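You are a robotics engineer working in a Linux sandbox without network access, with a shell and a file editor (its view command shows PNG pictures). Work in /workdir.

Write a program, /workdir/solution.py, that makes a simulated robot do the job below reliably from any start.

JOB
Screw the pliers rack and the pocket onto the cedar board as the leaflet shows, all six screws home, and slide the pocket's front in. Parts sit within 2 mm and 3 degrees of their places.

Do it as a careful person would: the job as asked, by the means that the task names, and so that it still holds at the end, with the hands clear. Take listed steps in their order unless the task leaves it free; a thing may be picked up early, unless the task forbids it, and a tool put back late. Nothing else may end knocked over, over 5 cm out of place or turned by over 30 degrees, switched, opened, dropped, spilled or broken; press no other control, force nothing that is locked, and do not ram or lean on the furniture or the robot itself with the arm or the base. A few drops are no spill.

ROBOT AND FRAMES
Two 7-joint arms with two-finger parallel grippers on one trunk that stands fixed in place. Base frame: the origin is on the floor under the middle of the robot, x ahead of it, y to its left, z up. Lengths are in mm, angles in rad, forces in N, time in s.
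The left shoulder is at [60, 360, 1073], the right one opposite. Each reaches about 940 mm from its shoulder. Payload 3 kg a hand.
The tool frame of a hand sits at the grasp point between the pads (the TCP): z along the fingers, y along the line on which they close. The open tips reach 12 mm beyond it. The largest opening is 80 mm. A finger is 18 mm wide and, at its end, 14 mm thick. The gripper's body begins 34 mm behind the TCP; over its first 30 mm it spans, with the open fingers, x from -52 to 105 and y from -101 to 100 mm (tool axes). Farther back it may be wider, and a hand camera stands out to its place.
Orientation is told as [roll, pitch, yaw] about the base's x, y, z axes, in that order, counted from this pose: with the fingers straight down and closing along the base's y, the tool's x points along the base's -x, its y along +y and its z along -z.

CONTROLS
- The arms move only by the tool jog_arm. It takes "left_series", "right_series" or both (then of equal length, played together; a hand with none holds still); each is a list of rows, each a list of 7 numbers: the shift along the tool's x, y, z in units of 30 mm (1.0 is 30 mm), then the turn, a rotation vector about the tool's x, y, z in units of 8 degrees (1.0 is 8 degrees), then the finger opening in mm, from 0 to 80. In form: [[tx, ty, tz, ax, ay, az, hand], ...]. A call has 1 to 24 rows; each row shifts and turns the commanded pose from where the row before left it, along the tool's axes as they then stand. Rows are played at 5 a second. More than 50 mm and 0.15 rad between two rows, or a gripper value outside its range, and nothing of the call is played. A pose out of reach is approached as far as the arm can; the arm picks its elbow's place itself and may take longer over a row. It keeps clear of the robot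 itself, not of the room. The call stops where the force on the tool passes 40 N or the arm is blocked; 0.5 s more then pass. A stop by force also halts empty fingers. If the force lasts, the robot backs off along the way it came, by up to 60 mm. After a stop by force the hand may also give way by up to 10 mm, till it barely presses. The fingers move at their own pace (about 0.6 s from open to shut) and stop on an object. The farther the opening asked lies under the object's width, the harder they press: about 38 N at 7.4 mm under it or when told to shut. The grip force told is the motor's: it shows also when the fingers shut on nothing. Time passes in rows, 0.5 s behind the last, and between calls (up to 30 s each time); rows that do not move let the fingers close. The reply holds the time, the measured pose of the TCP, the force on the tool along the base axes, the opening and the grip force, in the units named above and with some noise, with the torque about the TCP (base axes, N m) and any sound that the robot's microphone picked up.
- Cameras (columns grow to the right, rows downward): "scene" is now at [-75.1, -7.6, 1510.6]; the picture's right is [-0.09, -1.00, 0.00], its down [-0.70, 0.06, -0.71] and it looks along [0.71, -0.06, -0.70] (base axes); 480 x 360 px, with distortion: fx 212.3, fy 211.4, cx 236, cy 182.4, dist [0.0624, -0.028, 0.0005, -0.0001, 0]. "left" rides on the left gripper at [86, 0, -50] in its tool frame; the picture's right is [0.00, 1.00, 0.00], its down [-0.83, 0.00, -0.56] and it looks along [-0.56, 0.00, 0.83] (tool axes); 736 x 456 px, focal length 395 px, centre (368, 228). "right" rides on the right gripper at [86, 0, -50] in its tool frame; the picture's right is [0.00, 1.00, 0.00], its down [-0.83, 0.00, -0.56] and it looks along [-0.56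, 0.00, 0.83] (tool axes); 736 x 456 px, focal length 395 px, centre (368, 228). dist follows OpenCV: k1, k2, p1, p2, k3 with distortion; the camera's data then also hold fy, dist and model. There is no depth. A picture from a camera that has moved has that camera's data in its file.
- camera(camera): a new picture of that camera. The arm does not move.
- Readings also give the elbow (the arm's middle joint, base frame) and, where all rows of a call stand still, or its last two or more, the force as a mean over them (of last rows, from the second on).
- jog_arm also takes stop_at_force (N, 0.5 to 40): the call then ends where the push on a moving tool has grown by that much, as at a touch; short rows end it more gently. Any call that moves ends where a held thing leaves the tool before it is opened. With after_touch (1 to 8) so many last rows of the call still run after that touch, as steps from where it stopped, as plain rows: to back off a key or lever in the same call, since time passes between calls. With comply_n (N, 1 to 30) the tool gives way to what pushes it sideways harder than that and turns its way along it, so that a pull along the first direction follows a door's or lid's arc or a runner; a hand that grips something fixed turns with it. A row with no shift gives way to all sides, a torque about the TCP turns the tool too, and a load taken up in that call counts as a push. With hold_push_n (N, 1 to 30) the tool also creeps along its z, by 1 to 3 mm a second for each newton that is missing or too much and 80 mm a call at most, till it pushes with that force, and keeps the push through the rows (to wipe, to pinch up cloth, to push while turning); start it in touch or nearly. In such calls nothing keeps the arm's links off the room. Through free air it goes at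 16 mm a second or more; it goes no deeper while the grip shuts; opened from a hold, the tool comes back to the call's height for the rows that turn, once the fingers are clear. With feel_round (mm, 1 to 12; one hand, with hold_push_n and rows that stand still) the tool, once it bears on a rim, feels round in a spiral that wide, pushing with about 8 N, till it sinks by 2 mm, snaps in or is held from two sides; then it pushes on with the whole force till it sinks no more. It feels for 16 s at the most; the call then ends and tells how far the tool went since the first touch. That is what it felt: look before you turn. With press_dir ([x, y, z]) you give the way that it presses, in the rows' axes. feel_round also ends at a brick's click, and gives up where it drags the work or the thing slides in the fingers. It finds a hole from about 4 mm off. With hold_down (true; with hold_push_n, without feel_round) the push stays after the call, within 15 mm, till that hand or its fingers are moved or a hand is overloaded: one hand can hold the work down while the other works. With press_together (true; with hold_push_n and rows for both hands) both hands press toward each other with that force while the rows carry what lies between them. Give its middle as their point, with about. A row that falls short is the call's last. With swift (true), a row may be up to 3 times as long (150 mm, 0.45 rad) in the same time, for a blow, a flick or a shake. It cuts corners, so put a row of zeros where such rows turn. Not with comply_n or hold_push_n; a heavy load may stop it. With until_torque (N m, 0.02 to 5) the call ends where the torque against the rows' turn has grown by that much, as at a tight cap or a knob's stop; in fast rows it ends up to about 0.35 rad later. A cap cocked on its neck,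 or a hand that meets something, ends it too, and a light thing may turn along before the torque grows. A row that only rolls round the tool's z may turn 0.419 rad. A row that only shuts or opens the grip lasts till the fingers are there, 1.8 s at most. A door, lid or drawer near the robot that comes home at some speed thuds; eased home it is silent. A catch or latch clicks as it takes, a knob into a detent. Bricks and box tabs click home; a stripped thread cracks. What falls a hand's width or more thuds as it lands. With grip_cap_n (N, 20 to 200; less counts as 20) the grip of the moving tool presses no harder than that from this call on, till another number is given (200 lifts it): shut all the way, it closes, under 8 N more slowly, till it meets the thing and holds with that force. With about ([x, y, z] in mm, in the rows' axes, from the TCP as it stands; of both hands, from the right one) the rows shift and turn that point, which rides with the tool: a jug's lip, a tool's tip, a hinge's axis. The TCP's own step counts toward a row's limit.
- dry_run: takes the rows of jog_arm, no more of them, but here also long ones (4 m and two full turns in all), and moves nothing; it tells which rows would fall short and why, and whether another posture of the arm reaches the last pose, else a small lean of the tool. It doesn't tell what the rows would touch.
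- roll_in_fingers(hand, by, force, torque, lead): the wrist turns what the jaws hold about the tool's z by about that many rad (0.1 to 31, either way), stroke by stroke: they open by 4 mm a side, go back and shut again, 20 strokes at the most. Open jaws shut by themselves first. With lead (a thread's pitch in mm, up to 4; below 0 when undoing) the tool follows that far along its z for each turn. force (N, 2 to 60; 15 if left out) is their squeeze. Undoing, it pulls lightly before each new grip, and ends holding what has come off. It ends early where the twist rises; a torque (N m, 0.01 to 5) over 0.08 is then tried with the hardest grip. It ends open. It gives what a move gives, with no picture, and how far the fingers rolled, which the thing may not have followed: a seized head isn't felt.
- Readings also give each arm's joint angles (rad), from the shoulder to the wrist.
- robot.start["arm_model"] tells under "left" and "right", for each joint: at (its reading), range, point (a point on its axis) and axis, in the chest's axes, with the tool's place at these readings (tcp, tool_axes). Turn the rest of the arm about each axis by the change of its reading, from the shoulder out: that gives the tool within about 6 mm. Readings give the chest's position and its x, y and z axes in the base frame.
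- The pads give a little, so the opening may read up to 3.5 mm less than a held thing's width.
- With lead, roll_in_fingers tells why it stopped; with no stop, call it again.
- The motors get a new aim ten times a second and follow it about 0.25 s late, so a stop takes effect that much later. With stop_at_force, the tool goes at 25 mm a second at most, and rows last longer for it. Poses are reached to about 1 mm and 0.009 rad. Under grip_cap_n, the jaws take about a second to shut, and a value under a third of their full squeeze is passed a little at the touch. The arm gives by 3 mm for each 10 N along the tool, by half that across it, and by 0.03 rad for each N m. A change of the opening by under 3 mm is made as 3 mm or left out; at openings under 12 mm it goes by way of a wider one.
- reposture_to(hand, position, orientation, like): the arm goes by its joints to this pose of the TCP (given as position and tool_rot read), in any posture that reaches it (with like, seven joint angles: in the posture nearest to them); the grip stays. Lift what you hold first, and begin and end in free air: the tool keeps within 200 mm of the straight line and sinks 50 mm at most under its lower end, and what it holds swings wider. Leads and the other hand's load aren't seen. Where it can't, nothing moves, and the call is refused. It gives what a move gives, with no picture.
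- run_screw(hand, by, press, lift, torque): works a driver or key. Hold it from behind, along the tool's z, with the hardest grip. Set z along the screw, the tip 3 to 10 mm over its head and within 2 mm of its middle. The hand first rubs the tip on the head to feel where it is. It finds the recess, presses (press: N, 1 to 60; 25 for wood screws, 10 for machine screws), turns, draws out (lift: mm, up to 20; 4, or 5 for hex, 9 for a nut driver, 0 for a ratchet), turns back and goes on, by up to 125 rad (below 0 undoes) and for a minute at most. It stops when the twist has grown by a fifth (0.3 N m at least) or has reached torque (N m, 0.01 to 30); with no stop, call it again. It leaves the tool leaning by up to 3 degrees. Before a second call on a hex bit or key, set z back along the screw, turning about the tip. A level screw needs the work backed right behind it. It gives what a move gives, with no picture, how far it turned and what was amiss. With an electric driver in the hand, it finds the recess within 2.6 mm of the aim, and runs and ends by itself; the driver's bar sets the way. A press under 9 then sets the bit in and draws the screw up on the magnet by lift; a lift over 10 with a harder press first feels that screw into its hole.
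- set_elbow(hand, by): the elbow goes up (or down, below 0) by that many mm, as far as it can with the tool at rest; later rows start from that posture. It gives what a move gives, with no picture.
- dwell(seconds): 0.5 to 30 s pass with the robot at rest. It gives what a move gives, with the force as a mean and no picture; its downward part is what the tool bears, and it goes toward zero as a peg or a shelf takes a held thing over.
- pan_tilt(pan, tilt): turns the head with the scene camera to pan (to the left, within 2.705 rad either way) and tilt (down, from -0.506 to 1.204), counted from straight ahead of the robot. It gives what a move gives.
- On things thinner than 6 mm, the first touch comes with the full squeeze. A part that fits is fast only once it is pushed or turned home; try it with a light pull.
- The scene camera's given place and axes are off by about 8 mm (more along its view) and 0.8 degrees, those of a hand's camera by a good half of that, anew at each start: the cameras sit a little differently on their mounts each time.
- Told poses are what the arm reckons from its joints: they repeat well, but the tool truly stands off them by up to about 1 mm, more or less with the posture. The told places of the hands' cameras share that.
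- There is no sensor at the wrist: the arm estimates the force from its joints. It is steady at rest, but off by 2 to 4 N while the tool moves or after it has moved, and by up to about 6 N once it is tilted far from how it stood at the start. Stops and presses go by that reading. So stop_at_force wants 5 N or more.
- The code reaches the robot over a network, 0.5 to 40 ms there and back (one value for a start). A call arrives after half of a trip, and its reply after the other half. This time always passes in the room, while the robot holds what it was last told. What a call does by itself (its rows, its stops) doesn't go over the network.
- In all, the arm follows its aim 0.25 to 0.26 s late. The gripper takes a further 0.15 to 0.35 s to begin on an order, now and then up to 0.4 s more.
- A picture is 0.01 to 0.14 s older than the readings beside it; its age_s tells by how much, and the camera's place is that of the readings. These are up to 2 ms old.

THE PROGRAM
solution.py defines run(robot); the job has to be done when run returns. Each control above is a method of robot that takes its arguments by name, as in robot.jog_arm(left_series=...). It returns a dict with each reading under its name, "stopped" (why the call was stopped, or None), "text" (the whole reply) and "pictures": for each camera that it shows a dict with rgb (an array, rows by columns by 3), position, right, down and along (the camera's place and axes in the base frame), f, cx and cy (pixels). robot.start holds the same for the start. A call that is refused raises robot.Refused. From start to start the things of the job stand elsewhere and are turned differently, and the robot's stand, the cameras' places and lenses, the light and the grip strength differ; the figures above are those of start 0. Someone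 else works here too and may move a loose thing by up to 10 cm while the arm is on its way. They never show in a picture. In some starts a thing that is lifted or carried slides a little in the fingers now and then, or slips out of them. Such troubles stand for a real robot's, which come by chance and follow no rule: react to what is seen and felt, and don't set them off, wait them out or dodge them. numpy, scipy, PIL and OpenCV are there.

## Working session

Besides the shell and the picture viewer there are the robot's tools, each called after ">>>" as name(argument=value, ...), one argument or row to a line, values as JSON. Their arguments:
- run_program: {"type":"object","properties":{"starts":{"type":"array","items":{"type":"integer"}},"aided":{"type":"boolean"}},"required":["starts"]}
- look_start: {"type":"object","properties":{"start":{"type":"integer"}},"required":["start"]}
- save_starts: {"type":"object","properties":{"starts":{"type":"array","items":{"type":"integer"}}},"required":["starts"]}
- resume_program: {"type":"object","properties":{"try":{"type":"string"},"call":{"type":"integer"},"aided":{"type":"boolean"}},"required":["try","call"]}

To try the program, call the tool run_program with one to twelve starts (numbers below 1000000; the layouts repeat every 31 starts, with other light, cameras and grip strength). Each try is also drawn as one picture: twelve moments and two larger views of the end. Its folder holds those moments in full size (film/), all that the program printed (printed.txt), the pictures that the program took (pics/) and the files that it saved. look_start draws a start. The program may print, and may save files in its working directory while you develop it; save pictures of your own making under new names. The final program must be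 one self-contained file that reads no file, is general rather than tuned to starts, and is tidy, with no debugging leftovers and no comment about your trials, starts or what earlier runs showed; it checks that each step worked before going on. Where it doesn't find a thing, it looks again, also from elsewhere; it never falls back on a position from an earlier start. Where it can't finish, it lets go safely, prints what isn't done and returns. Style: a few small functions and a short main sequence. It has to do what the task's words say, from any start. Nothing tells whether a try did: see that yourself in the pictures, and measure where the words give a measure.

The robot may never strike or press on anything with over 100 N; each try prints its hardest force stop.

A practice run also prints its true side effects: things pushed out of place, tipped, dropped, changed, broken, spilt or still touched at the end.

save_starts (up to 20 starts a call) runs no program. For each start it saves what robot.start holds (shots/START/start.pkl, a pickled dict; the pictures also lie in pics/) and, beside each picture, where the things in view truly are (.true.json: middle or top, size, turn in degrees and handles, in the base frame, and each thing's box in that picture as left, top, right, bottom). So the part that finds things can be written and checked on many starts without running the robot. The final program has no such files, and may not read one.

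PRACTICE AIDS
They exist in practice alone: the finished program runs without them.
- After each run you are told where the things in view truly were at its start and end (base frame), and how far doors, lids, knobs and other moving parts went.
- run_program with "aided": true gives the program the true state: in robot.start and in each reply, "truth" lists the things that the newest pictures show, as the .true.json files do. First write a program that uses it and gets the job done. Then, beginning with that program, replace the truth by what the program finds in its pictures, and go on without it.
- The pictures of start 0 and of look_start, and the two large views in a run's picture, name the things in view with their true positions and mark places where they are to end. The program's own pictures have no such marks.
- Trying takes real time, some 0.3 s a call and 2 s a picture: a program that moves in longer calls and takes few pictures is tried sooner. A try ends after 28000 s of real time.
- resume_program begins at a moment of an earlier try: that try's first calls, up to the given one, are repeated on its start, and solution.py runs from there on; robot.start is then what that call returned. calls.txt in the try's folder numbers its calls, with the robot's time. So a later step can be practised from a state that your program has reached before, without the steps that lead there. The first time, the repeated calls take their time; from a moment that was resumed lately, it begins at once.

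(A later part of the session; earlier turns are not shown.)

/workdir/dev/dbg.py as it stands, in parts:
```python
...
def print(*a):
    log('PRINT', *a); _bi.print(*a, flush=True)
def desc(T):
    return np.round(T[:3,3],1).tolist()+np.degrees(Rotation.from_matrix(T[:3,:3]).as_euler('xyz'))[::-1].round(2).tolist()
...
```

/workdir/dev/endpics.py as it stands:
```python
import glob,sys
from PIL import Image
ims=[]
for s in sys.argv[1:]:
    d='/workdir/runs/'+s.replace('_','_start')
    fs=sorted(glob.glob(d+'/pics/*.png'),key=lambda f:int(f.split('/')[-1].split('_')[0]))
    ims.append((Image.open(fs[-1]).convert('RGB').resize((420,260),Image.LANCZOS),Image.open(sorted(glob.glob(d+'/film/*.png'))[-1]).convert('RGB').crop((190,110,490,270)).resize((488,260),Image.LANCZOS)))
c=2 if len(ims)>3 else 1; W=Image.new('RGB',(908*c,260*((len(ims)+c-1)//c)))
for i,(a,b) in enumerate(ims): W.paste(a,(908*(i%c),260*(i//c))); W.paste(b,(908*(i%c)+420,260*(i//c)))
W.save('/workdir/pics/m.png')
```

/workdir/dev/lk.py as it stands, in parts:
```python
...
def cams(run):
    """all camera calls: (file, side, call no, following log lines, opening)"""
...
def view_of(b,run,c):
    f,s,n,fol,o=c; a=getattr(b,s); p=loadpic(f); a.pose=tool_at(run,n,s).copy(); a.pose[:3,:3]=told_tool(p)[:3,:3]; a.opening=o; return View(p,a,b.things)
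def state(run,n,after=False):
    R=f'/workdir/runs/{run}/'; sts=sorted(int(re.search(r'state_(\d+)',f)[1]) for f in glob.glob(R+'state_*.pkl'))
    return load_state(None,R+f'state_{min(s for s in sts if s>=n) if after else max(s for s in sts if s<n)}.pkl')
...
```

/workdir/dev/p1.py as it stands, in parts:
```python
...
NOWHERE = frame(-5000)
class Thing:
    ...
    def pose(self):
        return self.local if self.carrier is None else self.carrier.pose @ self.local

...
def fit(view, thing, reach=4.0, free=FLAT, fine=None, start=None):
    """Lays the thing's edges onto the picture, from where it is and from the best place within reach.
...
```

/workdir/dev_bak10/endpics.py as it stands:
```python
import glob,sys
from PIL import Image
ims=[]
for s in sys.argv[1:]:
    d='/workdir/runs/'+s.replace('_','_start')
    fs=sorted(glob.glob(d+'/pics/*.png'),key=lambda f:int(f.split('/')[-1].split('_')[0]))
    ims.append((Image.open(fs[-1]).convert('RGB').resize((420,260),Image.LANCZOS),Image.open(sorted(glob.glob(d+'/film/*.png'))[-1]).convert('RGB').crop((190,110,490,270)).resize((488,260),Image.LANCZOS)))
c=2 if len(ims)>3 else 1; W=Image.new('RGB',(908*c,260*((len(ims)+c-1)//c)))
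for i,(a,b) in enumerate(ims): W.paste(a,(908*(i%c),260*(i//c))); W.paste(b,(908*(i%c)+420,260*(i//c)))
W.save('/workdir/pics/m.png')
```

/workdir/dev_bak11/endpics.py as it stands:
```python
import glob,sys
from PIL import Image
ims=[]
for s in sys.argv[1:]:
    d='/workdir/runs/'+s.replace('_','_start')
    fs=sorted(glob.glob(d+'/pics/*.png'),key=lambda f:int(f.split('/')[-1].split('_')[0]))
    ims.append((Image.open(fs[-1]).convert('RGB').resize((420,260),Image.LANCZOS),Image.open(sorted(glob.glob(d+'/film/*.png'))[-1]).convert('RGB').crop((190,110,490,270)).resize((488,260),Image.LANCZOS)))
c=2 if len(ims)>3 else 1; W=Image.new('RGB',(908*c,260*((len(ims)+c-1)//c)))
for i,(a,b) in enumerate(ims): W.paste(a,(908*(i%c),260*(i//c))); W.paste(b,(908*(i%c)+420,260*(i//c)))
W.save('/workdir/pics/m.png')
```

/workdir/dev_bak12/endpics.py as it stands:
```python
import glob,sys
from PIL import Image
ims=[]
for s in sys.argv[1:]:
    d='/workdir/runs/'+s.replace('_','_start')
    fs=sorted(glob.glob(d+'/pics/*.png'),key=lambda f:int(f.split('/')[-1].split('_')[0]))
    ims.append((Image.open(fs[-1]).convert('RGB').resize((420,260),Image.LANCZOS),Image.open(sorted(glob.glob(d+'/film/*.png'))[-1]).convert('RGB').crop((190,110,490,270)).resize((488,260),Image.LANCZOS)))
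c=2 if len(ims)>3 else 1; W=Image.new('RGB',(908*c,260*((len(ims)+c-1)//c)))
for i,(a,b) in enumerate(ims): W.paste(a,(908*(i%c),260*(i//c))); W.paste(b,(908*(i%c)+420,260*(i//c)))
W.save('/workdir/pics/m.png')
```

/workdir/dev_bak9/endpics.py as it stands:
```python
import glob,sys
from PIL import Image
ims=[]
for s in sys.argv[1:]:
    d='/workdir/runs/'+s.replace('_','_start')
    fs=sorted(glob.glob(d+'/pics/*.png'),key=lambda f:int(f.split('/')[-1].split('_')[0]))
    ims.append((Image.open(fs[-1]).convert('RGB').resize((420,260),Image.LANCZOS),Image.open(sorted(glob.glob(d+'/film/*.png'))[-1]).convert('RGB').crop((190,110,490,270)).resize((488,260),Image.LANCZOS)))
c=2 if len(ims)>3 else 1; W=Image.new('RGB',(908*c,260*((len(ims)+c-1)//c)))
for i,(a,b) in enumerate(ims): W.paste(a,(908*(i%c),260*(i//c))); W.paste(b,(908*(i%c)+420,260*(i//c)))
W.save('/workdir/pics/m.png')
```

>>> run_program(
  starts=[225,226,227,228,229,230,231,232,233,234,235,236],
)

```text
start 225: the program ran to its end; ended at 753 s after 468 calls; force stops 0; side effects: none; picture: runs/081_start225/film.png
truly, at the start (base frame, mm): cedar board middle [760.0, 52.0, 749.0], turned -84.0 degrees; walnut spacer middle [575.0, 286.0, 750.0], turned 172.0 degrees; walnut spacer middle [719.0, 288.0, 750.0], turned 164.0 degrees; pliers bar middle [608.0, 34.0, 747.0], turned -85.0 degrees; grooved cherry block middle [865.0, 307.0, 750.0], turned 153.0 degrees; grooved cherry block middle [784.0, 368.0, 750.0], turned 19.0 degrees; pocket front middle [720.0, 452.0, 750.0], turned -179.0 degrees; wood screw middle [609.0, -206.0, 761.0], turned -65.0 degrees; wood screw middle [621.0, -233.0, 761.0], turned -65.0 degrees; wood screw middle [634.0, -260.0, 761.0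], turned -65.0 degrees; wood screw middle [636.0, -193.0, 761.0], turned -65.0 degrees; wood screw middle [649.0, -220.0, 761.0], turned -65.0 degrees; wood screw middle [661.0, -248.0, 761.0], turned -65.0 degrees; electric cross screwdriver middle [796.0, -241.0, 899.0], turned -98.0 degrees; way bar (green end pushed in: it drives in; red: o middle [791.0, -241.0, 848.0], slid to 5.0 (shut -5.0, open 5.0); cross screwdriver middle [785.0, -324.0, 841.0], turned -98.0 degrees
truly, at the end (base frame, mm): cedar board middle [667.0, 42.0, 749.0], turned -87.0 degrees; walnut spacer middle [666.0, 47.0, 766.0], turned -177.0 degrees; walnut spacer middle [659.0, 187.0, 766.0], turned -177.0 degrees; pliers bar middle [643.0, 116.0, 783.0], turned 93.0 degrees; grooved cherry block middle [670.0, -24.0, 766.0], turned -178.0 degrees; grooved cherry block middle [675.0, -104.0, 766.0], turned 2.0 degrees; pocket front middle [677.0, -64.0, 775.0], turned -87.0 degrees; wood screw middle [671.0, -24.0, 760.0], turned -149.0 degrees; wood screw middle [687.0, 48.0, 760.0], turned -151.0 degrees; wood screw middle [647.0, 46.0, 774.0], turned 37.0 degrees; wood screw middle [675.0, -104.0, 760.0], turned -169.0 degrees; cross screwdriver middle [785.0, -324.0, 841.0], turned -98.0 degrees; electric cross screwdriver middle [796.0, -239.0, 899.0], turned -98.0 degrees; way bar (green end pushed in: it drives in; red: o middle [791.0, -239.0, 848.0], slid to 5.0 (shut -5.0, open 5.0); screw stand middle [629.0, -229.0, 754.0], turned -65.0 degrees; tool block middle [791.0, -284.0, 775.0], turned -98.0 degrees
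truly, parts that move: way bar (green end pushed in: it drives in; red: o slides from -5 (shut) to 5 (open) mm: 5 at the start, 5 to 5 on the way, 5 at the end; electric cross screwdriver shaft turns from 0 (shut) to 360 (open) degrees: 0 at the start, -14147.3 to 0 on the way, -14147.3 at the end

start 226: the program ran to its end; ended at 858 s after 501 calls; force stops 0; side effects: none; picture: runs/081_start226/film.png
truly, at the start (base frame, mm): cedar board middle [839.0, -46.0, 749.0], turned -90.0 degrees; walnut spacer middle [727.0, 211.0, 750.0], turned 172.0 degrees; walnut spacer middle [633.0, 189.0, 750.0], turned -149.0 degrees; pliers bar middle [652.0, -31.0, 747.0], turned -92.0 degrees; grooved cherry block middle [848.0, 201.0, 750.0], turned -167.0 degrees; grooved cherry block middle [848.0, 259.0, 750.0], turned 2.0 degrees; pocket front middle [823.0, 360.0, 750.0], turned 68.0 degrees; wood screw middle [669.0, -216.0, 761.0], turned -121.0 degrees; wood screw middle [653.0, -241.0, 761.0], turned -121.0 degrees; wood screw middle [638.0, -267.0, 761.0], turned -121.0 degrees; wood screw middle [694.0, -231.0, 761.0], turned -121.0 degrees; wood screw middle [679.0, -257.0, 761.0], turned -121.0 degrees; wood screw middle [663.0, -283.0, 761.0], turned -121.0 degrees; screw stand middle [666.0, -249.0, 754.0], turned -121.0 degrees
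truly, at the end (base frame, mm): cedar board middle [673.0, 14.0, 749.0], turned -90.0 degrees; walnut spacer middle [673.0, 19.0, 766.0], turned -180.0 degrees; walnut spacer middle [672.0, 159.0, 766.0], turned 180.0 degrees; pliers bar middle [652.0, 89.0, 783.0], turned 90.0 degrees; grooved cherry block middle [673.0, -52.0, 766.0], turned 179.0 degrees; grooved cherry block middle [673.0, -132.0, 766.0], turned -1.0 degrees; pocket front middle [678.0, -92.0, 775.0], turned -90.0 degrees; wood screw middle [673.0, -53.0, 760.0], turned 119.0 degrees; wood screw middle [673.0, -132.0, 760.0], turned 61.0 degrees; screw stand middle [664.0, -248.0, 754.0], turned -121.0 degrees; electric cross screwdriver middle [915.0, -310.0, 899.0], turned -80.0 degrees; cross screwdriver middle [932.0, -391.0, 841.0], turned -80.0 degrees; way bar (green end pushed in: it drives in; red: o middle [912.0, -310.0, 848.0], slid to 5.0 (shut -5.0, open 5.0)
truly, parts that move: way bar (green end pushed in: it drives in; red: o slides from -5 (shut) to 5 (open) mm: 5 at the start, 5 to 5 on the way, 5 at the end; electric cross screwdriver shaft turns from 0 (shut) to 360 (open) degrees: 0 at the start, -14296.3 to 0 on the way, -14296.3 at the end
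Trying to place the bar: the pliers bar is not where it should be.

start 227: the program ran to its end; ended at 782 s after 496 calls; force stops 0; side effects: none; picture: runs/081_start227/film.png
truly, at the start (base frame, mm): cedar board middle [853.0, -41.0, 749.0], turned -91.0 degrees; walnut spacer middle [682.0, 147.0, 750.0], turned -170.0 degrees; walnut spacer middle [664.0, 279.0, 750.0], turned 172.0 degrees; pliers bar middle [686.0, 21.0, 747.0], turned -119.0 degrees; grooved cherry block middle [852.0, 213.0, 750.0], turned 156.0 degrees; grooved cherry block middle [835.0, 307.0, 750.0], turned 20.0 degrees; pocket front middle [669.0, 364.0, 750.0], turned -103.0 degrees; wood screw middle [628.0, -248.0, 761.0], turned -99.0 degrees; wood screw middle [623.0, -278.0, 761.0], turned -99.0 degrees; wood screw middle [618.0, -307.0, 761.0], turned -99.0 degrees; wood screw middle [658.0, -253.0, 761.0], turned -99.0 degrees; wood screw middle [653.0, -282.0, 761.0], turned -99.0 degrees; wood screw middle [648.0, -312.0, 761.0], turned -99.0 degrees; screw stand middle [638.0, -280.0, 754.0], turned -99.0 degrees; electric cross screwdriver middle [808.0, -367.0, 899.0], turned -75.0 degrees; way bar (green end pushed in: it drives in; red: o middle [803.0, -368.0, 848.0], slid to 5.0 (shut -5.0, open 5.0)
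truly, at the end (base frame, mm): cedar board middle [667.0, 20.0, 749.0], turned -91.0 degrees; walnut spacer middle [667.0, 26.0, 766.0], turned 179.0 degrees; walnut spacer middle [669.0, 166.0, 766.0], turned 179.0 degrees; pliers bar middle [648.0, 96.0, 783.0], turned 89.0 degrees; grooved cherry block middle [666.0, -46.0, 766.0], turned 178.0 degrees; grooved cherry block middle [665.0, -126.0, 766.0], turned -2.0 degrees; pocket front middle [670.0, -86.0, 775.0], turned -91.0 degrees; wood screw middle [687.0, 25.0, 760.0], turned 176.0 degrees; wood screw middle [666.0, -46.0, 760.0], turned 163.0 degrees; wood screw middle [664.0, -126.0, 760.0], turned 100.0 degrees; electric cross screwdriver middle [806.0, -367.0, 899.0], turned -75.0 degrees; way bar (green end pushed in: it drives in; red: o middle [802.0, -368.0, 848.0], slid to 5.0 (shut -5.0, open 5.0); cross screwdriver middle [831.0, -447.0, 841.0], turned -75.0 degrees; screw stand middle [630.0, -279.0, 754.0], turned -99.0 degrees; electric cross screwdriver shaft middle [808.0, -367.0, 795.0], turned to -14504.7 degrees (shut 0.0, open 360.0); tool block middle [820.0, -408.0, 775.0], turned -75.0 degrees
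truly, parts that move: way bar (green end pushed in: it drives in; red: o slides from -5 (shut) to 5 (open) mm: 5 at the start, 5 to 5 on the way, 5 at the end; electric cross screwdriver shaft turns from 0 (shut) to 360 (open) degrees: 0 at the start, -14504.7 to 0 on the way, -14504.7 at the end
Trying to place the right spacer: the spacer is not where it should be.

start 228: the program ran to its end; ended at 750 s after 461 calls; force stops 0; side effects: none; picture: runs/081_start228/film.png
truly, at the start (base frame, mm): cedar board middle [783.0, -7.0, 749.0], turned -89.0 degrees; walnut spacer middle [598.0, 252.0, 750.0], turned -149.0 degrees; walnut spacer middle [648.0, 356.0, 750.0], turned 155.0 degrees; pliers bar middle [590.0, -28.0, 747.0], turned -104.0 degrees; grooved cherry block middle [682.0, 220.0, 750.0], turned 170.0 degrees; grooved cherry block middle [808.0, 285.0, 750.0], turned 32.0 degrees; pocket front middle [850.0, 447.0, 750.0], turned -90.0 degrees; wood screw middle [648.0, -298.0, 761.0], turned -50.0 degrees; wood screw middle [668.0, -321.0, 761.0], turned -50.0 degrees; wood screw middle [687.0, -344.0, 761.0], turned -50.0 degrees; wood screw middle [672.0, -279.0, 761.0], turned -50.0 degrees; wood screw middle [691.0, -302.0, 761.0], turned -50.0 degrees; wood screw middle [710.0, -325.0, 761.0], turned -50.0 degrees; screw stand middle [679.0, -312.0, 754.0], turned -50.0 degrees; electric cross screwdriver middle [833.0, -317.0, 899.0], turned -101.0 degrees; way bar (green end pushed in: it drives in; red: o middle [828.0, -316.0, 848.0], slid to 5.0 (shut -5.0, open 5.0)
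truly, at the end (base frame, mm): 
truly, parts that move: way bar (green end pushed in: it drives in; red: o slides from -5 (shut) to 5 (open) mm: 5 at the start, 5 to 5 on the way, 5 at the end; electric cross screwdriver shaft turns from 0 (shut) to 360 (open) degrees: 0 at the start, -14203.4 to 0 on the way, -14203.4 at the end

start 229: the program ran to its end; ended at 865 s after 549 calls; force stops 0; side effects: none; picture: runs/081_start229/film.png
truly, at the start (base frame, mm): cedar board middle [781.0, -18.0, 749.0], turned -86.0 degrees; walnut spacer middle [609.0, 132.0, 750.0], turned 162.0 degrees; walnut spacer middle [677.0, 228.0, 750.0], turned 156.0 degrees; pliers bar middle [605.0, -103.0, 747.0], turned -80.0 degrees; grooved cherry block middle [779.0, 212.0, 750.0], turned -179.0 degrees; grooved cherry block middle [869.0, 238.0, 750.0], turned -12.0 degrees; pocket front middle [760.0, 375.0, 750.0], turned 75.0 degrees; wood screw middle [705.0, -297.0, 761.0], turned -95.0 degrees; wood screw middle [702.0, -327.0, 761.0], turned -95.0 degrees; wood screw middle [699.0, -357.0, 761.0], turned -95.0 degrees; wood screw middle [734.0, -300.0, 761.0], turned -95.0 degrees; wood screw middle [732.0, -330.0, 761.0], turned -95.0 degrees; wood screw middle [729.0, -360.0, 761.0], turned -95.0 degrees; screw stand middle [716.0, -328.0, 754.0], turned -95.0 degrees; electric cross screwdriver middle [820.0, -347.0, 899.0], turned -98.0 degrees; way bar (green end pushed in: it drives in; red: o middle [816.0, -346.0, 848.0], slid to 5.0 (shut -5.0, open 5.0)
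truly, at the end (base frame, mm): cedar board middle [670.0, 40.0, 749.0], turned -86.0 degrees; walnut spacer middle [661.0, 185.0, 766.0], turned -177.0 degrees; walnut spacer middle [670.0, 45.0, 766.0], turned -177.0 degrees; pliers bar middle [646.0, 114.0, 783.0], turned -86.0 degrees; grooved cherry block middle [674.0, -26.0, 766.0], turned -177.0 degrees; grooved cherry block middle [679.0, -106.0, 766.0], turned 2.0 degrees; pocket front middle [682.0, -66.0, 775.0], turned -86.0 degrees; wood screw middle [674.0, -26.0, 760.0], turned 134.0 degrees; wood screw middle [679.0, -106.0, 760.0], turned -144.0 degrees; electric cross screwdriver middle [819.0, -348.0, 899.0], turned -98.0 degrees; cross screwdriver middle [810.0, -430.0, 841.0], turned -98.0 degrees; way bar (green end pushed in: it drives in; red: o middle [815.0, -347.0, 848.0], slid to 5.0 (shut -5.0, open 5.0); screw stand middle [706.0, -329.0, 754.0], turned -96.0 degrees; electric cross screwdriver shaft middle [821.0, -347.0, 795.0], turned to -14031.9 degrees (shut 0.0, open 360.0); tool block middle [815.0, -389.0, 775.0], turned -98.0 degrees
truly, parts that move: way bar (green end pushed in: it drives in; red: o slides from -5 (shut) to 5 (open) mm: 5 at the start, 5 to 5 on the way, 5 at the end; electric cross screwdriver shaft turns from 0 (shut) to 360 (open) degrees: 0 at the start, -14031.9 to 0 on the way, -14031.9 at the end
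Trying to place the left spacer: stopped in row 6 (left hand): the held thing left the tool.

start 230: the program ran to its end; ended at 1066 s after 648 calls; force stops 0; side effects: none; picture: runs/081_start230/film.png
truly, at the start (base frame, mm): cedar board middle [822.0, -126.0, 749.0], turned -89.0 degrees; walnut spacer middle [651.0, 109.0, 750.0], turned 164.0 degrees; walnut spacer middle [703.0, 217.0, 750.0], turned 162.0 degrees; pliers bar middle [622.0, -44.0, 747.0], turned -118.0 degrees; grooved cherry block middle [870.0, 91.0, 750.0], turned 168.0 degrees; grooved cherry block middle [746.0, 112.0, 750.0], turned -23.0 degrees; pocket front middle [847.0, 261.0, 750.0], turned -121.0 degrees; wood screw middle [555.0, -335.0, 761.0], turned -72.0 degrees; wood screw middle [564.0, -364.0, 761.0], turned -73.0 degrees; wood screw middle [573.0, -392.0, 761.0], turned -73.0 degrees; wood screw middle [584.0, -326.0, 761.0], turned -72.0 degrees; wood screw middle [593.0, -355.0, 761.0], turned -72.0 degrees; wood screw middle [602.0, -383.0, 761.0], turned -72.0 degrees; screw stand middle [578.0, -359.0, 754.0], turned -72.0 degrees
truly, at the end (base frame, mm): cedar board middle [659.0, 8.0, 749.0], turned -91.0 degrees; walnut spacer middle [661.0, 153.0, 766.0], turned 179.0 degrees; walnut spacer middle [659.0, 13.0, 766.0], turned 179.0 degrees; pliers bar middle [640.0, 83.0, 783.0], turned -91.0 degrees; grooved cherry block middle [658.0, -58.0, 766.0], turned 178.0 degrees; grooved cherry block middle [657.0, -138.0, 766.0], turned -2.0 degrees; pocket front middle [663.0, -98.0, 775.0], turned -91.0 degrees; wood screw middle [658.0, -58.0, 760.0], turned -139.0 degrees; wood screw middle [679.0, 13.0, 760.0],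 turned -145.0 degrees; wood screw middle [657.0, -138.0, 760.0], turned -152.0 degrees; screw stand middle [568.0, -360.0, 754.0], turned -71.0 degrees; electric cross screwdriver middle [905.0, -417.0, 899.0], turned -95.0 degrees; cross screwdriver middle [900.0, -503.0, 841.0], turned -95.0 degrees; way bar (green end pushed in: it drives in; red: o middle [901.0, -418.0, 848.0], slid to 5.0 (shut -5.0, open 5.0)
truly, parts that move: way bar (green end pushed in: it drives in; red: o slides from -5 (shut) to 5 (open) mm: 5 at the start, 5 to 5 on the way, 5 at the end; electric cross screwdriver shaft turns from 0 (shut) to 360 (open) degrees: 0 at the start, -13857.7 to 0 on the way, -13857.7 at the end
Trying to get ready: stopped in row 8 (left hand): the held thing left the tool.
Trying to place the right spacer: stopped in row 5 (left hand): the held thing left the tool.
Trying to place the right spacer: stopped in row 5 (left hand): the held thing left the tool.

start 231: the program ran to its end; ended at 794 s after 491 calls; force stops 0; side effects: none; picture: runs/081_start231/film.png
truly, at the start (base frame, mm): cedar board middle [788.0, -65.0, 749.0], turned -109.0 degrees; walnut spacer middle [670.0, 180.0, 750.0], turned 152.0 degrees; walnut spacer middle [649.0, 290.0, 750.0], turned 170.0 degrees; pliers bar middle [621.0, -76.0, 747.0], turned -89.0 degrees; grooved cherry block middle [923.0, 194.0, 750.0], turned 153.0 degrees; grooved cherry block middle [752.0, 289.0, 750.0], turned -12.0 degrees; pocket front middle [725.0, 387.0, 750.0], turned 115.0 degrees; wood screw middle [580.0, -329.0, 761.0], turned -53.0 degrees; wood screw middle [598.0, -353.0, 761.0], turned -53.0 degrees; wood screw middle [616.0, -377.0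, 761.0], turned -53.0 degrees; wood screw middle [604.0, -311.0, 761.0], turned -53.0 degrees; wood screw middle [622.0, -335.0, 761.0], turned -53.0 degrees; wood screw middle [640.0, -359.0, 761.0], turned -53.0 degrees; electric cross screwdriver middle [833.0, -365.0, 899.0], turned -123.0 degrees; screw stand middle [609.0, -344.0, 754.0], turned -53.0 degrees; cross screwdriver middle [788.0, -435.0, 841.0], turned -123.0 degrees
truly, at the end (base frame, mm): cedar board middle [672.0, -10.0, 749.0], turned -102.0 degrees; walnut spacer middle [673.0, -5.0, 766.0], turned 168.0 degrees; walnut spacer middle [704.0, 132.0, 766.0], turned 167.0 degrees; pliers bar middle [669.0, 68.0, 783.0], turned 78.0 degrees; grooved cherry block middle [658.0, -74.0, 766.0], turned 167.0 degrees; grooved cherry block middle [641.0, -153.0, 766.0], turned -13.0 degrees; pocket front middle [654.0, -115.0, 775.0], turned -102.0 degrees; wood screw middle [658.0, -74.0, 760.0], turned -132.0 degrees; wood screw middle [693.0, -9.0, 760.0], turned -137.0 degrees; wood screw middle [654.0, -1.0, 774.0], turned 140.0 degrees; wood screw middle [641.0, -152.0, 760.0], turned -144.0 degrees; cross screwdriver middle [788.0, -435.0, 841.0], turned -123.0 degrees; electric cross screwdriver middle [832.0, -365.0, 899.0], turned -124.0 degrees; screw stand middle [599.0, -345.0, 754.0], turned -52.0 degrees; way bar (green end pushed in: it drives in; red: o middle [828.0, -362.0, 848.0], slid to 5.0 (shut -5.0, open 5.0); tool block middle [810.0, -401.0, 775.0], turned -123.0 degrees
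truly, parts that move: way bar (green end pushed in: it drives in; red: o slides from -5 (shut) to 5 (open) mm: 5 at the start, 5 to 5 on the way, 5 at the end; electric cross screwdriver shaft turns from 0 (shut) to 360 (open) degrees: 0 at the start, -14121.6 to 0 on the way, -14121.6 at the end

start 232: the program ran to its end; ended at 862 s after 493 calls; force stops 0; side effects: none; picture: runs/081_start232/film.png
truly, at the start (base frame, mm): cedar board middle [805.0, -51.0, 749.0], turned -106.0 degrees; walnut spacer middle [611.0, 97.0, 750.0], turned 166.0 degrees; walnut spacer middle [606.0, 200.0, 750.0], turned -180.0 degrees; pliers bar middle [643.0, -45.0, 747.0], turned -78.0 degrees; grooved cherry block middle [715.0, 176.0, 750.0], turned -177.0 degrees; grooved cherry block middle [730.0, 249.0, 750.0], turned -16.0 degrees; pocket front middle [786.0, 367.0, 750.0], turned -113.0 degrees; wood screw middle [576.0, -241.0, 761.0], turned -68.0 degrees; wood screw middle [587.0, -269.0, 761.0], turned -68.0 degrees; wood screw middle [598.0, -297.0, 761.0], turned -68.0 degrees; wood screw middle [603.0, -230.0, 761.0], turned -68.0 degrees; wood screw middle [615.0, -258.0, 761.0], turned -68.0 degrees; wood screw middle [626.0, -286.0, 761.0], turned -68.0 degrees; screw stand middle [600.0, -264.0, 754.0], turned -68.0 degrees; electric cross screwdriver middle [829.0, -348.0, 899.0], turned -116.0 degrees; way bar (green end pushed in: it drives in; red: o middle [825.0, -346.0, 848.0], slid to 5.0 (shut -5.0, open 5.0)
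truly, at the end (base frame, mm): 
truly, parts that move: way bar (green end pushed in: it drives in; red: o slides from -5 (shut) to 5 (open) mm: 5 at the start, 5 to 5 on the way, 5 at the end; electric cross screwdriver shaft turns from 0 (shut) to 360 (open) degrees: 0 at the start, -14561.5 to 0 on the way, -14561.5 at the end
Trying to get ready: the spacer is not where it should be.

start 233: the program ran to its end; ended at 810 s after 503 calls; force stops 0; side effects: none; picture: runs/081_start233/film.png
truly, at the start (base frame, mm): cedar board middle [784.0, -36.0, 749.0], turned -79.0 degrees; walnut spacer middle [626.0, 177.0, 750.0], turned 178.0 degrees; walnut spacer middle [700.0, 266.0, 750.0], turned 158.0 degrees; pliers bar middle [603.0, -69.0, 747.0], turned -111.0 degrees; grooved cherry block middle [755.0, 196.0, 750.0], turned -155.0 degrees; grooved cherry block middle [822.0, 303.0, 750.0], turned -4.0 degrees; pocket front middle [837.0, 370.0, 750.0], turned 179.0 degrees; wood screw middle [662.0, -284.0, 761.0], turned -67.0 degrees; wood screw middle [674.0, -311.0, 761.0], turned -67.0 degrees; wood screw middle [686.0, -339.0, 761.0], turned -67.0 degrees; wood screw middle [690.0, -272.0, 761.0], turned -67.0 degrees; wood screw middle [702.0, -299.0, 761.0], turned -67.0 degrees; wood screw middle [714.0, -327.0, 761.0], turned -67.0 degrees; electric cross screwdriver middle [822.0, -341.0, 899.0], turned -100.0 degrees; cross screwdriver middle [809.0, -424.0, 841.0], turned -100.0 degrees; way bar (green end pushed in: it drives in; red: o middle [818.0, -340.0, 848.0], slid to 5.0 (shut -5.0, open 5.0)
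truly, at the end (base frame, mm): cedar board middle [646.0, 18.0, 749.0], turned -82.0 degrees; walnut spacer middle [646.0, 23.0, 766.0], turned -172.0 degrees; walnut spacer middle [627.0, 162.0, 766.0], turned -172.0 degrees; pliers bar middle [617.0, 90.0, 783.0], turned -83.0 degrees; grooved cherry block middle [655.0, -47.0, 766.0], turned -173.0 degrees; grooved cherry block middle [666.0, -127.0, 766.0], turned 7.0 degrees; pocket front middle [665.0, -87.0, 775.0], turned -82.0 degrees; wood screw middle [655.0, -47.0, 760.0], turned -165.0 degrees; wood screw middle [666.0, 26.0, 760.0], turned -166.0 degrees; wood screw middle [626.0, 21.0, 774.0], turned 151.0 degrees; wood screw middle [666.0, -127.0, 760.0], turned 123.0 degrees; cross screwdriver middle [809.0, -424.0, 841.0], turned -100.0 degrees; electric cross screwdriver middle [821.0, -342.0, 899.0], turned -100.0 degrees; way bar (green end pushed in: it drives in; red: o middle [817.0, -341.0, 848.0], slid to 5.0 (shut -5.0, open 5.0); screw stand middle [673.0, -306.0, 754.0], turned -66.0 degrees; electric cross screwdriver shaft middle [823.0, -342.0, 795.0], turned to -14483.7 degrees (shut 0.0, open 360.0)
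truly, parts that move: way bar (green end pushed in: it drives in; red: o slides from -5 (shut) to 5 (open) mm: 5 at the start, 5 to 5 on the way, 5 at the end; electric cross screwdriver shaft turns from 0 (shut) to 360 (open) degrees: 0 at the start, -14483.7 to 0 on the way, -14483.7 at the end
Trying to fetch the front: the pocket front is not where it should be.

start 234: the program ran to its end; ended at 780 s after 489 calls; force stops 0; side effects: none; picture: runs/081_start234/film.png
truly, at the start (base frame, mm): cedar board middle [811.0, -48.0, 749.0], turned -113.0 degrees; walnut spacer middle [716.0, 191.0, 750.0], turned 178.0 degrees; walnut spacer middle [678.0, 257.0, 750.0], turned -152.0 degrees; pliers bar middle [626.0, -18.0, 747.0], turned -86.0 degrees; grooved cherry block middle [833.0, 214.0, 750.0], turned 176.0 degrees; grooved cherry block middle [814.0, 272.0, 750.0], turned 25.0 degrees; pocket front middle [766.0, 372.0, 750.0], turned -32.0 degrees; wood screw middle [718.0, -297.0, 761.0], turned -107.0 degrees; wood screw middle [709.0, -326.0, 761.0], turned -107.0 degrees; wood screw middle [701.0, -355.0, 761.0], turned -107.0 degrees; wood screw middle [747.0, -306.0, 761.0], turned -107.0 degrees; wood screw middle [738.0, -335.0, 761.0], turned -107.0 degrees; wood screw middle [729.0, -363.0, 761.0], turned -107.0 degrees; screw stand middle [723.0, -330.0, 754.0], turned -107.0 degrees; electric cross screwdriver middle [886.0, -325.0, 899.0], turned -72.0 degrees; way bar (green end pushed in: it drives in; red: o middle [882.0, -327.0, 848.0], slid to 5.0 (shut -5.0, open 5.0)
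truly, at the end (base frame, mm): cedar board middle [666.0, -8.0, 749.0], turned -103.0 degrees; walnut spacer middle [668.0, -3.0, 766.0], turned 166.0 degrees; walnut spacer middle [700.0, 133.0, 766.0], turned 166.0 degrees; pliers bar middle [665.0, 70.0, 783.0], turned -104.0 degrees; grooved cherry block middle [651.0, -72.0, 766.0], turned 166.0 degrees; grooved cherry block middle [632.0, -150.0, 766.0], turned -15.0 degrees; pocket front middle [646.0, -112.0, 775.0], turned -103.0 degrees; wood screw middle [651.0, -72.0, 760.0], turned 119.0 degrees; wood screw middle [632.0, -150.0, 760.0], turned -160.0 degrees; screw stand middle [711.0, -331.0, 754.0], turned -108.0 degrees; electric cross screwdriver middle [885.0, -326.0, 899.0], turned -72.0 degrees; way bar (green end pushed in: it drives in; red: o middle [881.0, -327.0, 848.0], slid to 5.0 (shut -5.0, open 5.0); cross screwdriver middle [914.0, -404.0, 841.0], turned -71.0 degrees
truly, parts that move: way bar (green end pushed in: it drives in; red: o slides from -5 (shut) to 5 (open) mm: 5 at the start, 5 to 5 on the way, 5 at the end; electric cross screwdriver shaft turns from 0 (shut) to 360 (open) degrees: 0 at the start, -13867.6 to 0 on the way, -13867.6 at the end
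Trying to drive a screw of the left spacer: the driver is not seen in the tool block.
Trying to drive a screw of the left spacer: the driver is not seen in the tool block.
Trying to drive a screw of the left spacer: the tool block is not where it should be.

start 235: the program ran to its end; ended at 845 s after 520 calls; force stops 0; side effects: none; picture: runs/081_start235/film.png
truly, at the start (base frame, mm): cedar board middle [796.0, 39.0, 749.0], turned -95.0 degrees; walnut spacer middle [612.0, 199.0, 750.0], turned -173.0 degrees; walnut spacer middle [647.0, 290.0, 750.0], turned 171.0 degrees; pliers bar middle [652.0, -32.0, 747.0], turned -95.0 degrees; grooved cherry block middle [872.0, 300.0, 750.0], turned 169.0 degrees; grooved cherry block middle [847.0, 363.0, 750.0], turned -2.0 degrees; pocket front middle [597.0, 403.0, 750.0], turned -112.0 degrees; wood screw middle [587.0, -173.0, 761.0], turned -86.0 degrees; wood screw middle [589.0, -203.0, 761.0], turned -86.0 degrees; wood screw middle [591.0, -233.0, 761.0], turned -86.0 degrees; wood screw middle [617.0, -171.0, 761.0], turned -86.0 degrees; wood screw middle [618.0, -201.0, 761.0], turned -86.0 degrees; wood screw middle [620.0, -231.0, 761.0], turned -86.0 degrees; screw stand middle [603.0, -202.0, 754.0], turned -86.0 degrees; electric cross screwdriver middle [861.0, -277.0, 899.0], turned -100.0 degrees; way bar (green end pushed in: it drives in; red: o middle [856.0, -276.0, 848.0], slid to 5.0 (shut -5.0, open 5.0)
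truly, at the end (base frame, mm): cedar board middle [653.0, 41.0, 749.0], turned -95.0 degrees; walnut spacer middle [667.0, 185.0, 766.0], turned 175.0 degrees; walnut spacer middle [654.0, 46.0, 766.0], turned 174.0 degrees; pliers bar middle [641.0, 117.0, 783.0], turned -95.0 degrees; grooved cherry block middle [647.0, -25.0, 766.0], turned 174.0 degrees; grooved cherry block middle [640.0, -104.0, 766.0], turned -6.0 degrees; pocket front middle [648.0, -65.0, 775.0], turned -95.0 degrees; wood screw middle [647.0, -25.0, 760.0], turned 178.0 degrees; wood screw middle [674.0, 44.0, 760.0], turned -163.0 degrees; wood screw middle [639.0, -105.0, 760.0], turned -179.0 degrees; cross screwdriver middle [846.0, -359.0, 841.0], turned -100.0 degrees; electric cross screwdriver middle [859.0, -276.0, 899.0], turned -100.0 degrees; screw stand middle [599.0, -202.0, 754.0], turned -86.0 degrees; way bar (green end pushed in: it drives in; red: o middle [855.0, -275.0, 848.0], slid to 5.0 (shut -5.0, open 5.0); tool block middle [854.0, -319.0, 775.0], turned -100.0 degrees
truly, parts that move: way bar (green end pushed in: it drives in; red: o slides from -5 (shut) to 5 (open) mm: 5 at the start, 5 to 5 on the way, 5 at the end; electric cross screwdriver shaft turns from 0 (shut) to 360 (open) degrees: 0 at the start, -13887.8 to 0 on the way, -13887.8 at the end
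Trying to place the left spacer: the spacer is not where it should be.
Trying to place the left block: stopped in row 6 (left hand): the held thing left the tool.
Trying to place the right block: stopped in row 5 (left hand): the held thing left the tool.

start 236: the program ran to its end; ended at 827 s after 501 calls; force stops 0; side effects: none; picture: runs/081_start236/film.png
truly, at the start (base frame, mm): cedar board middle [764.0, -30.0, 749.0], turned -99.0 degrees; walnut spacer middle [576.0, 169.0, 750.0], turned 158.0 degrees; walnut spacer middle [624.0, 286.0, 750.0], turned -144.0 degrees; pliers bar middle [597.0, -120.0, 747.0], turned -85.0 degrees; grooved cherry block middle [819.0, 218.0, 750.0], turned 175.0 degrees; grooved cherry block middle [894.0, 206.0, 750.0], turned -14.0 degrees; pocket front middle [853.0, 365.0, 750.0], turned -133.0 degrees; wood screw middle [646.0, -315.0, 761.0], turned -109.0 degrees; wood screw middle [636.0, -343.0, 761.0], turned -109.0 degrees; wood screw middle [626.0, -371.0, 761.0], turned -109.0 degrees; wood screw middle [675.0, -325.0, 761.0], turned -109.0 degrees; wood screw middle [665.0, -353.0, 761.0], turned -109.0 degrees; wood screw middle [655.0, -381.0, 761.0], turned -109.0 degrees; screw stand middle [650.0, -348.0, 754.0], turned -109.0 degrees; electric cross screwdriver middle [879.0, -363.0, 899.0], turned -71.0 degrees; way bar (green end pushed in: it drives in; red: o middle [874.0, -364.0, 848.0], slid to 5.0 (shut -5.0, open 5.0)
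truly, at the end (base frame, mm): cedar board middle [673.0, -6.0, 749.0], turned -98.0 degrees; walnut spacer middle [674.0, -1.0, 766.0], turned 172.0 degrees; walnut spacer middle [694.0, 137.0, 766.0], turned 171.0 degrees; pliers bar middle [665.0, 71.0, 783.0], turned -98.0 degrees; grooved cherry block middle [664.0, -72.0, 766.0], turned 171.0 degrees; grooved cherry block middle [652.0, -151.0, 766.0], turned -9.0 degrees; pocket front middle [663.0, -112.0, 775.0], turned -98.0 degrees; wood screw middle [694.0, -4.0, 760.0], turned 179.0 degrees; wood screw middle [664.0, -72.0, 760.0], turned 157.0 degrees; wood screw middle [652.0, -151.0, 760.0], turned 80.0 degrees; screw stand middle [638.0, -348.0, 754.0], turned -109.0 degrees; electric cross screwdriver middle [877.0, -363.0, 899.0], turned -71.0 degrees; way bar (green end pushed in: it drives in; red: o middle [873.0, -364.0, 848.0], slid to 5.0 (shut -5.0, open 5.0); cross screwdriver middle [907.0, -441.0, 841.0], turned -71.0 degrees; electric cross screwdriver shaft middle [879.0, -362.0, 795.0], turned to -14205.8 degrees (shut 0.0, open 360.0)
truly, parts that move: way bar (green end pushed in: it drives in; red: o slides from -5 (shut) to 5 (open) mm: 5 at the start, 5 to 5 on the way, 5 at the end; electric cross screwdriver shaft turns from 0 (shut) to 360 (open) degrees: 0 at the start, -14205.8 to 0 on the way, -14205.8 at the end
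```

```bash
cd /workdir; cp -r dev dev_bak13; python3 dev/endpics.py 081_228 081_232; grep -n "tool block\|driver in holder\|PRINT\|found\|calib" runs/081_start234/trace.txt | cut -c1-170 | head -50
```

```text
8:found board [812.3, -46.4, 740.0, -113.42] 1.39 
9:found tool block [898.0, -335.8, 740.0, -70.65] 1.07 
10:found screw stand [730.6, -326.7, 740.0, -106.12] 1.73 
11:found pliers bar [630.4, -17.1, 740.0, -86.47] 1.82 
12:found pocket front [768.9, 366.8, 740.0, 58.16] 1.55 
13:found spacer [682.7, 254.6, 740.0, 27.15] 1.79 
14:found spacer [719.3, 189.5, 740.0, -2.51] 1.7 
15:found grooved block [834.2, 212.5, 740.0, -3.98] 1.78 
16:found grooved block [815.9, 268.6, 740.0, 24.79] 1.71 
28:calib right 19 [4.96, -3.64, -9.91, 2.62, -2.57, 0.65, 0.85, -1.41, -0.85, -0.41] [0.1  0.23 0.33]
40:calib left 17 [0.34, -2.77, -11.35, 0.73, 0.38, 0.44, 1.4, 0.17, -0.75, -0.44] [0.1  0.22 0.28]
45:confirm tool block [891.3, -338.3, 740.0, -71.78] [7.16 0.02 0.47 0.81] 
159:confirm tool block [892.2, -338.4, 740.0, -71.75] [0.91 0.   0.45 0.65] 
162:driver in holder 0.3 [-0.6, -0.7, 0.0, 0.0, 0.0, 0.0] 0.06923076923076923
163:PRINT Trying to drive a screw of the left spacer: the driver is not seen in the tool block.
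184:confirm tool block [892.2, -338.0, 740.0, -71.76] [0.48 0.   0.45 0.66] 
187:driver in holder 0.3 [-1.2, -1.5, 0.0, 0.0, 0.0, 0.0] 0.06923076923076923
188:PRINT Trying to drive a screw of the left spacer: the driver is not seen in the tool block.
197:confirm tool block [891.7, -337.8, 740.0, -71.63] [0.51 0.   0.45 0.77] 
209:confirm tool block [891.8, -336.6, 740.0, -71.76] [1.19 0.   0.45 0.65] 
210:PRINT Trying to drive a screw of the left spacer: the tool block is not where it should be.
226:found tool block [897.1, -367.1, 740.0, -71.69] 1.59 
232:confirm tool block [900.6, -365.0, 740.0, -71.8] [4.   0.   0.88 0.65] 
235:driver in holder 0.3 [-0.8, 2.2, 0.0, 0.0, 0.0, 0.0] 1.0
816:confirm tool block [899.7, -363.8, 740.0, -71.83] [1.53 0.   0.9  0.88] 
```

View /workdir/pics/m.png

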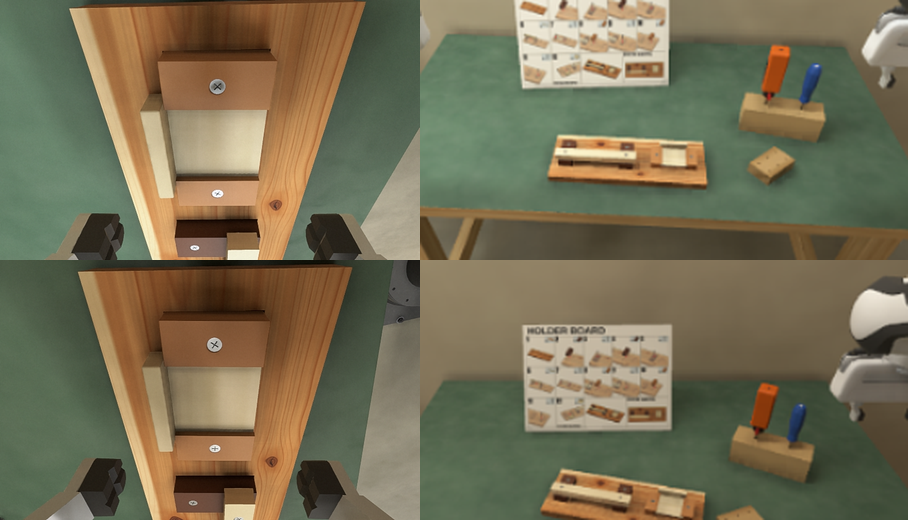

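```bash
cd /workdir/dev; cat > t_234.py <<'E'
from lk import *
import time
run='081_start234'
L=open(f'/workdir/runs/{run}/trace.txt').read().split('\n')
for c in cams(run):
    if any('confirm tool block' in l for l in c[3]) and c[2]<200:
        b=state(run,c[2]) if c[2]>45 else None
        if b is None: continue
        v=view_of(b,run,c); h=b.holder; p0=h.pose.copy()
        if h.local is NOWHERE: continue
        for reach in (12,24,35,45):
            t=time.time(); p,m=fit(v,h,reach,start=p0); print(c[2],c[1],reach,desc(p0)[:4],desc(p)[:4],round(m,2),round(time.time()-t,2))
E
python3 t_234.py 2>&1 | tail -24
```

```text
99 right 12 [891.3, -338.3, 740.0, -71.78] [892.2, -338.4, 740.0, -71.75] 0.45 0.04
99 right 24 [891.3, -338.3, 740.0, -71.78] [901.0, -365.1, 740.0, -71.78] 0.86 0.06
99 right 35 [891.3, -338.3, 740.0, -71.78] [901.0, -365.1, 740.0, -71.78] 0.87 0.06
99 right 45 [891.3, -338.3, 740.0, -71.78] [901.0, -365.1, 740.0, -71.78] 0.87 0.07
110 right 12 [892.2, -338.4, 740.0, -71.75] [892.2, -338.0, 740.0, -71.76] 0.45 0.03
110 right 24 [892.2, -338.4, 740.0, -71.75] [901.1, -364.9, 740.0, -71.77] 0.88 0.06
110 right 35 [892.2, -338.4, 740.0, -71.75] [901.1, -364.9, 740.0, -71.77] 0.88 0.06
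110 right 45 [892.2, -338.4, 740.0, -71.75] [901.1, -364.9, 740.0, -71.77] 0.88 0.07
118 right 12 [892.2, -338.0, 740.0, -71.76] [891.7, -337.8, 740.0, -71.63] 0.45 0.03
118 right 24 [892.2, -338.0, 740.0, -71.76] [901.1, -366.0, 740.0, -71.65] 0.92 0.06
118 right 35 [892.2, -338.0, 740.0, -71.76] [901.1, -366.0, 740.0, -71.65] 0.92 0.06
118 right 45 [892.2, -338.0, 740.0, -71.76] [901.1, -366.0, 740.0, -71.65] 0.92 0.07
121 right 12 [891.7, -337.8, 740.0, -71.63] [891.8, -336.6, 740.0, -71.76] 0.45 0.03
121 right 24 [891.7, -337.8, 740.0, -71.63] [901.0, -364.6, 740.0, -71.72] 0.86 0.05
121 right 35 [891.7, -337.8, 740.0, -71.63] [901.0, -364.6, 740.0, -71.71] 0.86 0.06
121 right 45 [891.7, -337.8, 740.0, -71.63] [901.0, -364.6, 740.0, -71.71] 0.86 0.07
130 right 12 [897.1, -367.1, 740.0, -71.69] [900.6, -365.0, 740.0, -71.8] 0.88 0.03
130 right 24 [897.1, -367.1, 740.0, -71.69] [900.6, -365.1, 740.0, -71.8] 0.88 0.05
130 right 35 [897.1, -367.1, 740.0, -71.69] [900.6, -365.0, 740.0, -71.8] 0.88 0.06
130 right 45 [897.1, -367.1, 740.0, -71.69] [900.6, -365.1, 740.0, -71.8] 0.88 0.07
```

```bash
cd /workdir/dev; cat t_find.py | head -50; cat t_drv.py | head -20; ls ../shots | wc -l
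```

```text
from tv import *; from layouts import layout
NM={'board':'cedar board','spacer':'walnut spacer','pliers bar':'pliers bar','grooved block':'grooved cherry block','pocket front':'pocket front','screw stand':'screw stand'}
for s in range(int(sys.argv[1]),int(sys.argv[2])):
    d=pickle.load(open(f'/workdir/shots/{s}/start.pkl','rb')); L=layout(s%31); t0=time.time()
    b=Bench.__new__(Bench); b.things=[]
    vs=[mk(d['pictures'][k],things=b.things) for k in ('left','right')]
    b.table=Table(vs); add_sightings(b,vs)
    o=[]
    for t in b.things:
        c=L.get(NM.get(t.shape.name),[])
        if not c: o.append(t.shape.name+str(desc(t.pose)[:4])); continue
        e=min((np.hypot(x-t.pose[0,3],y-t.pose[1,3]),a) for x,y,a in c)
        o.append(f'{t.shape.name[-5:]} {e[0]:.0f}/{np.degrees(wrap(yaw_of(t.pose)-np.radians(e[1]))):.0f}')
    print(s,f'{time.time()-t0:.1f}s',' '.join(o),'MISSING',[m.name for m in b.missing()],flush=True)
from tv import *
def log(*a): pass
def rv(b,side,f,opening=80):
    a=getattr(b,side); p=loadpic(f); a.pose=a.camera_shift@told_tool(p); a.opening=opening; return View(p,a,b.things)
if __name__=='__main__':
  b=load_state(None,'/workdir/runs/017_start26/state_3.pkl')
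  V=[rv(b,'right',f'/workdir/runs/017_start26/pics/{n}_right.png',o) for n,o in [('098',80),('100',80),('107',42),('110',42)]]
  H=b.one(HOLDER); confirm(V[0],H,10); print(desc(H.pose)); D=H.pose@IN_HOLDER
  grasp=frame(*eval(sys.argv[1]))@DOWN
  Ds=[D,D,V[2].tool@inv(grasp)@D,V[3].tool@inv(grasp)@D]
  print('tip in tool',(inv(grasp)@D)[:3,3])
  ims=[]
  for v,d in zip(V,Ds):
    eye=apply(inv(d),v.camera[:3,3]); print('eye',eye.round(1))
    # profile along the plane x=-21 and y=0
    for y in (0,10):
        z=np.arange(-150,260,.1); P=apply(d,np.c_[-21+0*z,y+0*z,z]); c=v.sample(v.project(P)[None])[0]; g=norm(np.gradient(c,axis=0),axis=1)/norm(np.gradient(v.project(P),axis=0),axis=1)
        g=cv2.GaussianBlur(g[None],(0,0),4)[0]
        pk=[i for i in range(1,len(z)-1) if g[i]>g[i-1] and g[i]>=g[i+1] and g[i]>12 and 0<v.project(P[i])[1]<455]
        print('  y',y,[(round(z[i],1),int(g[i])) for i in pk])
134
```

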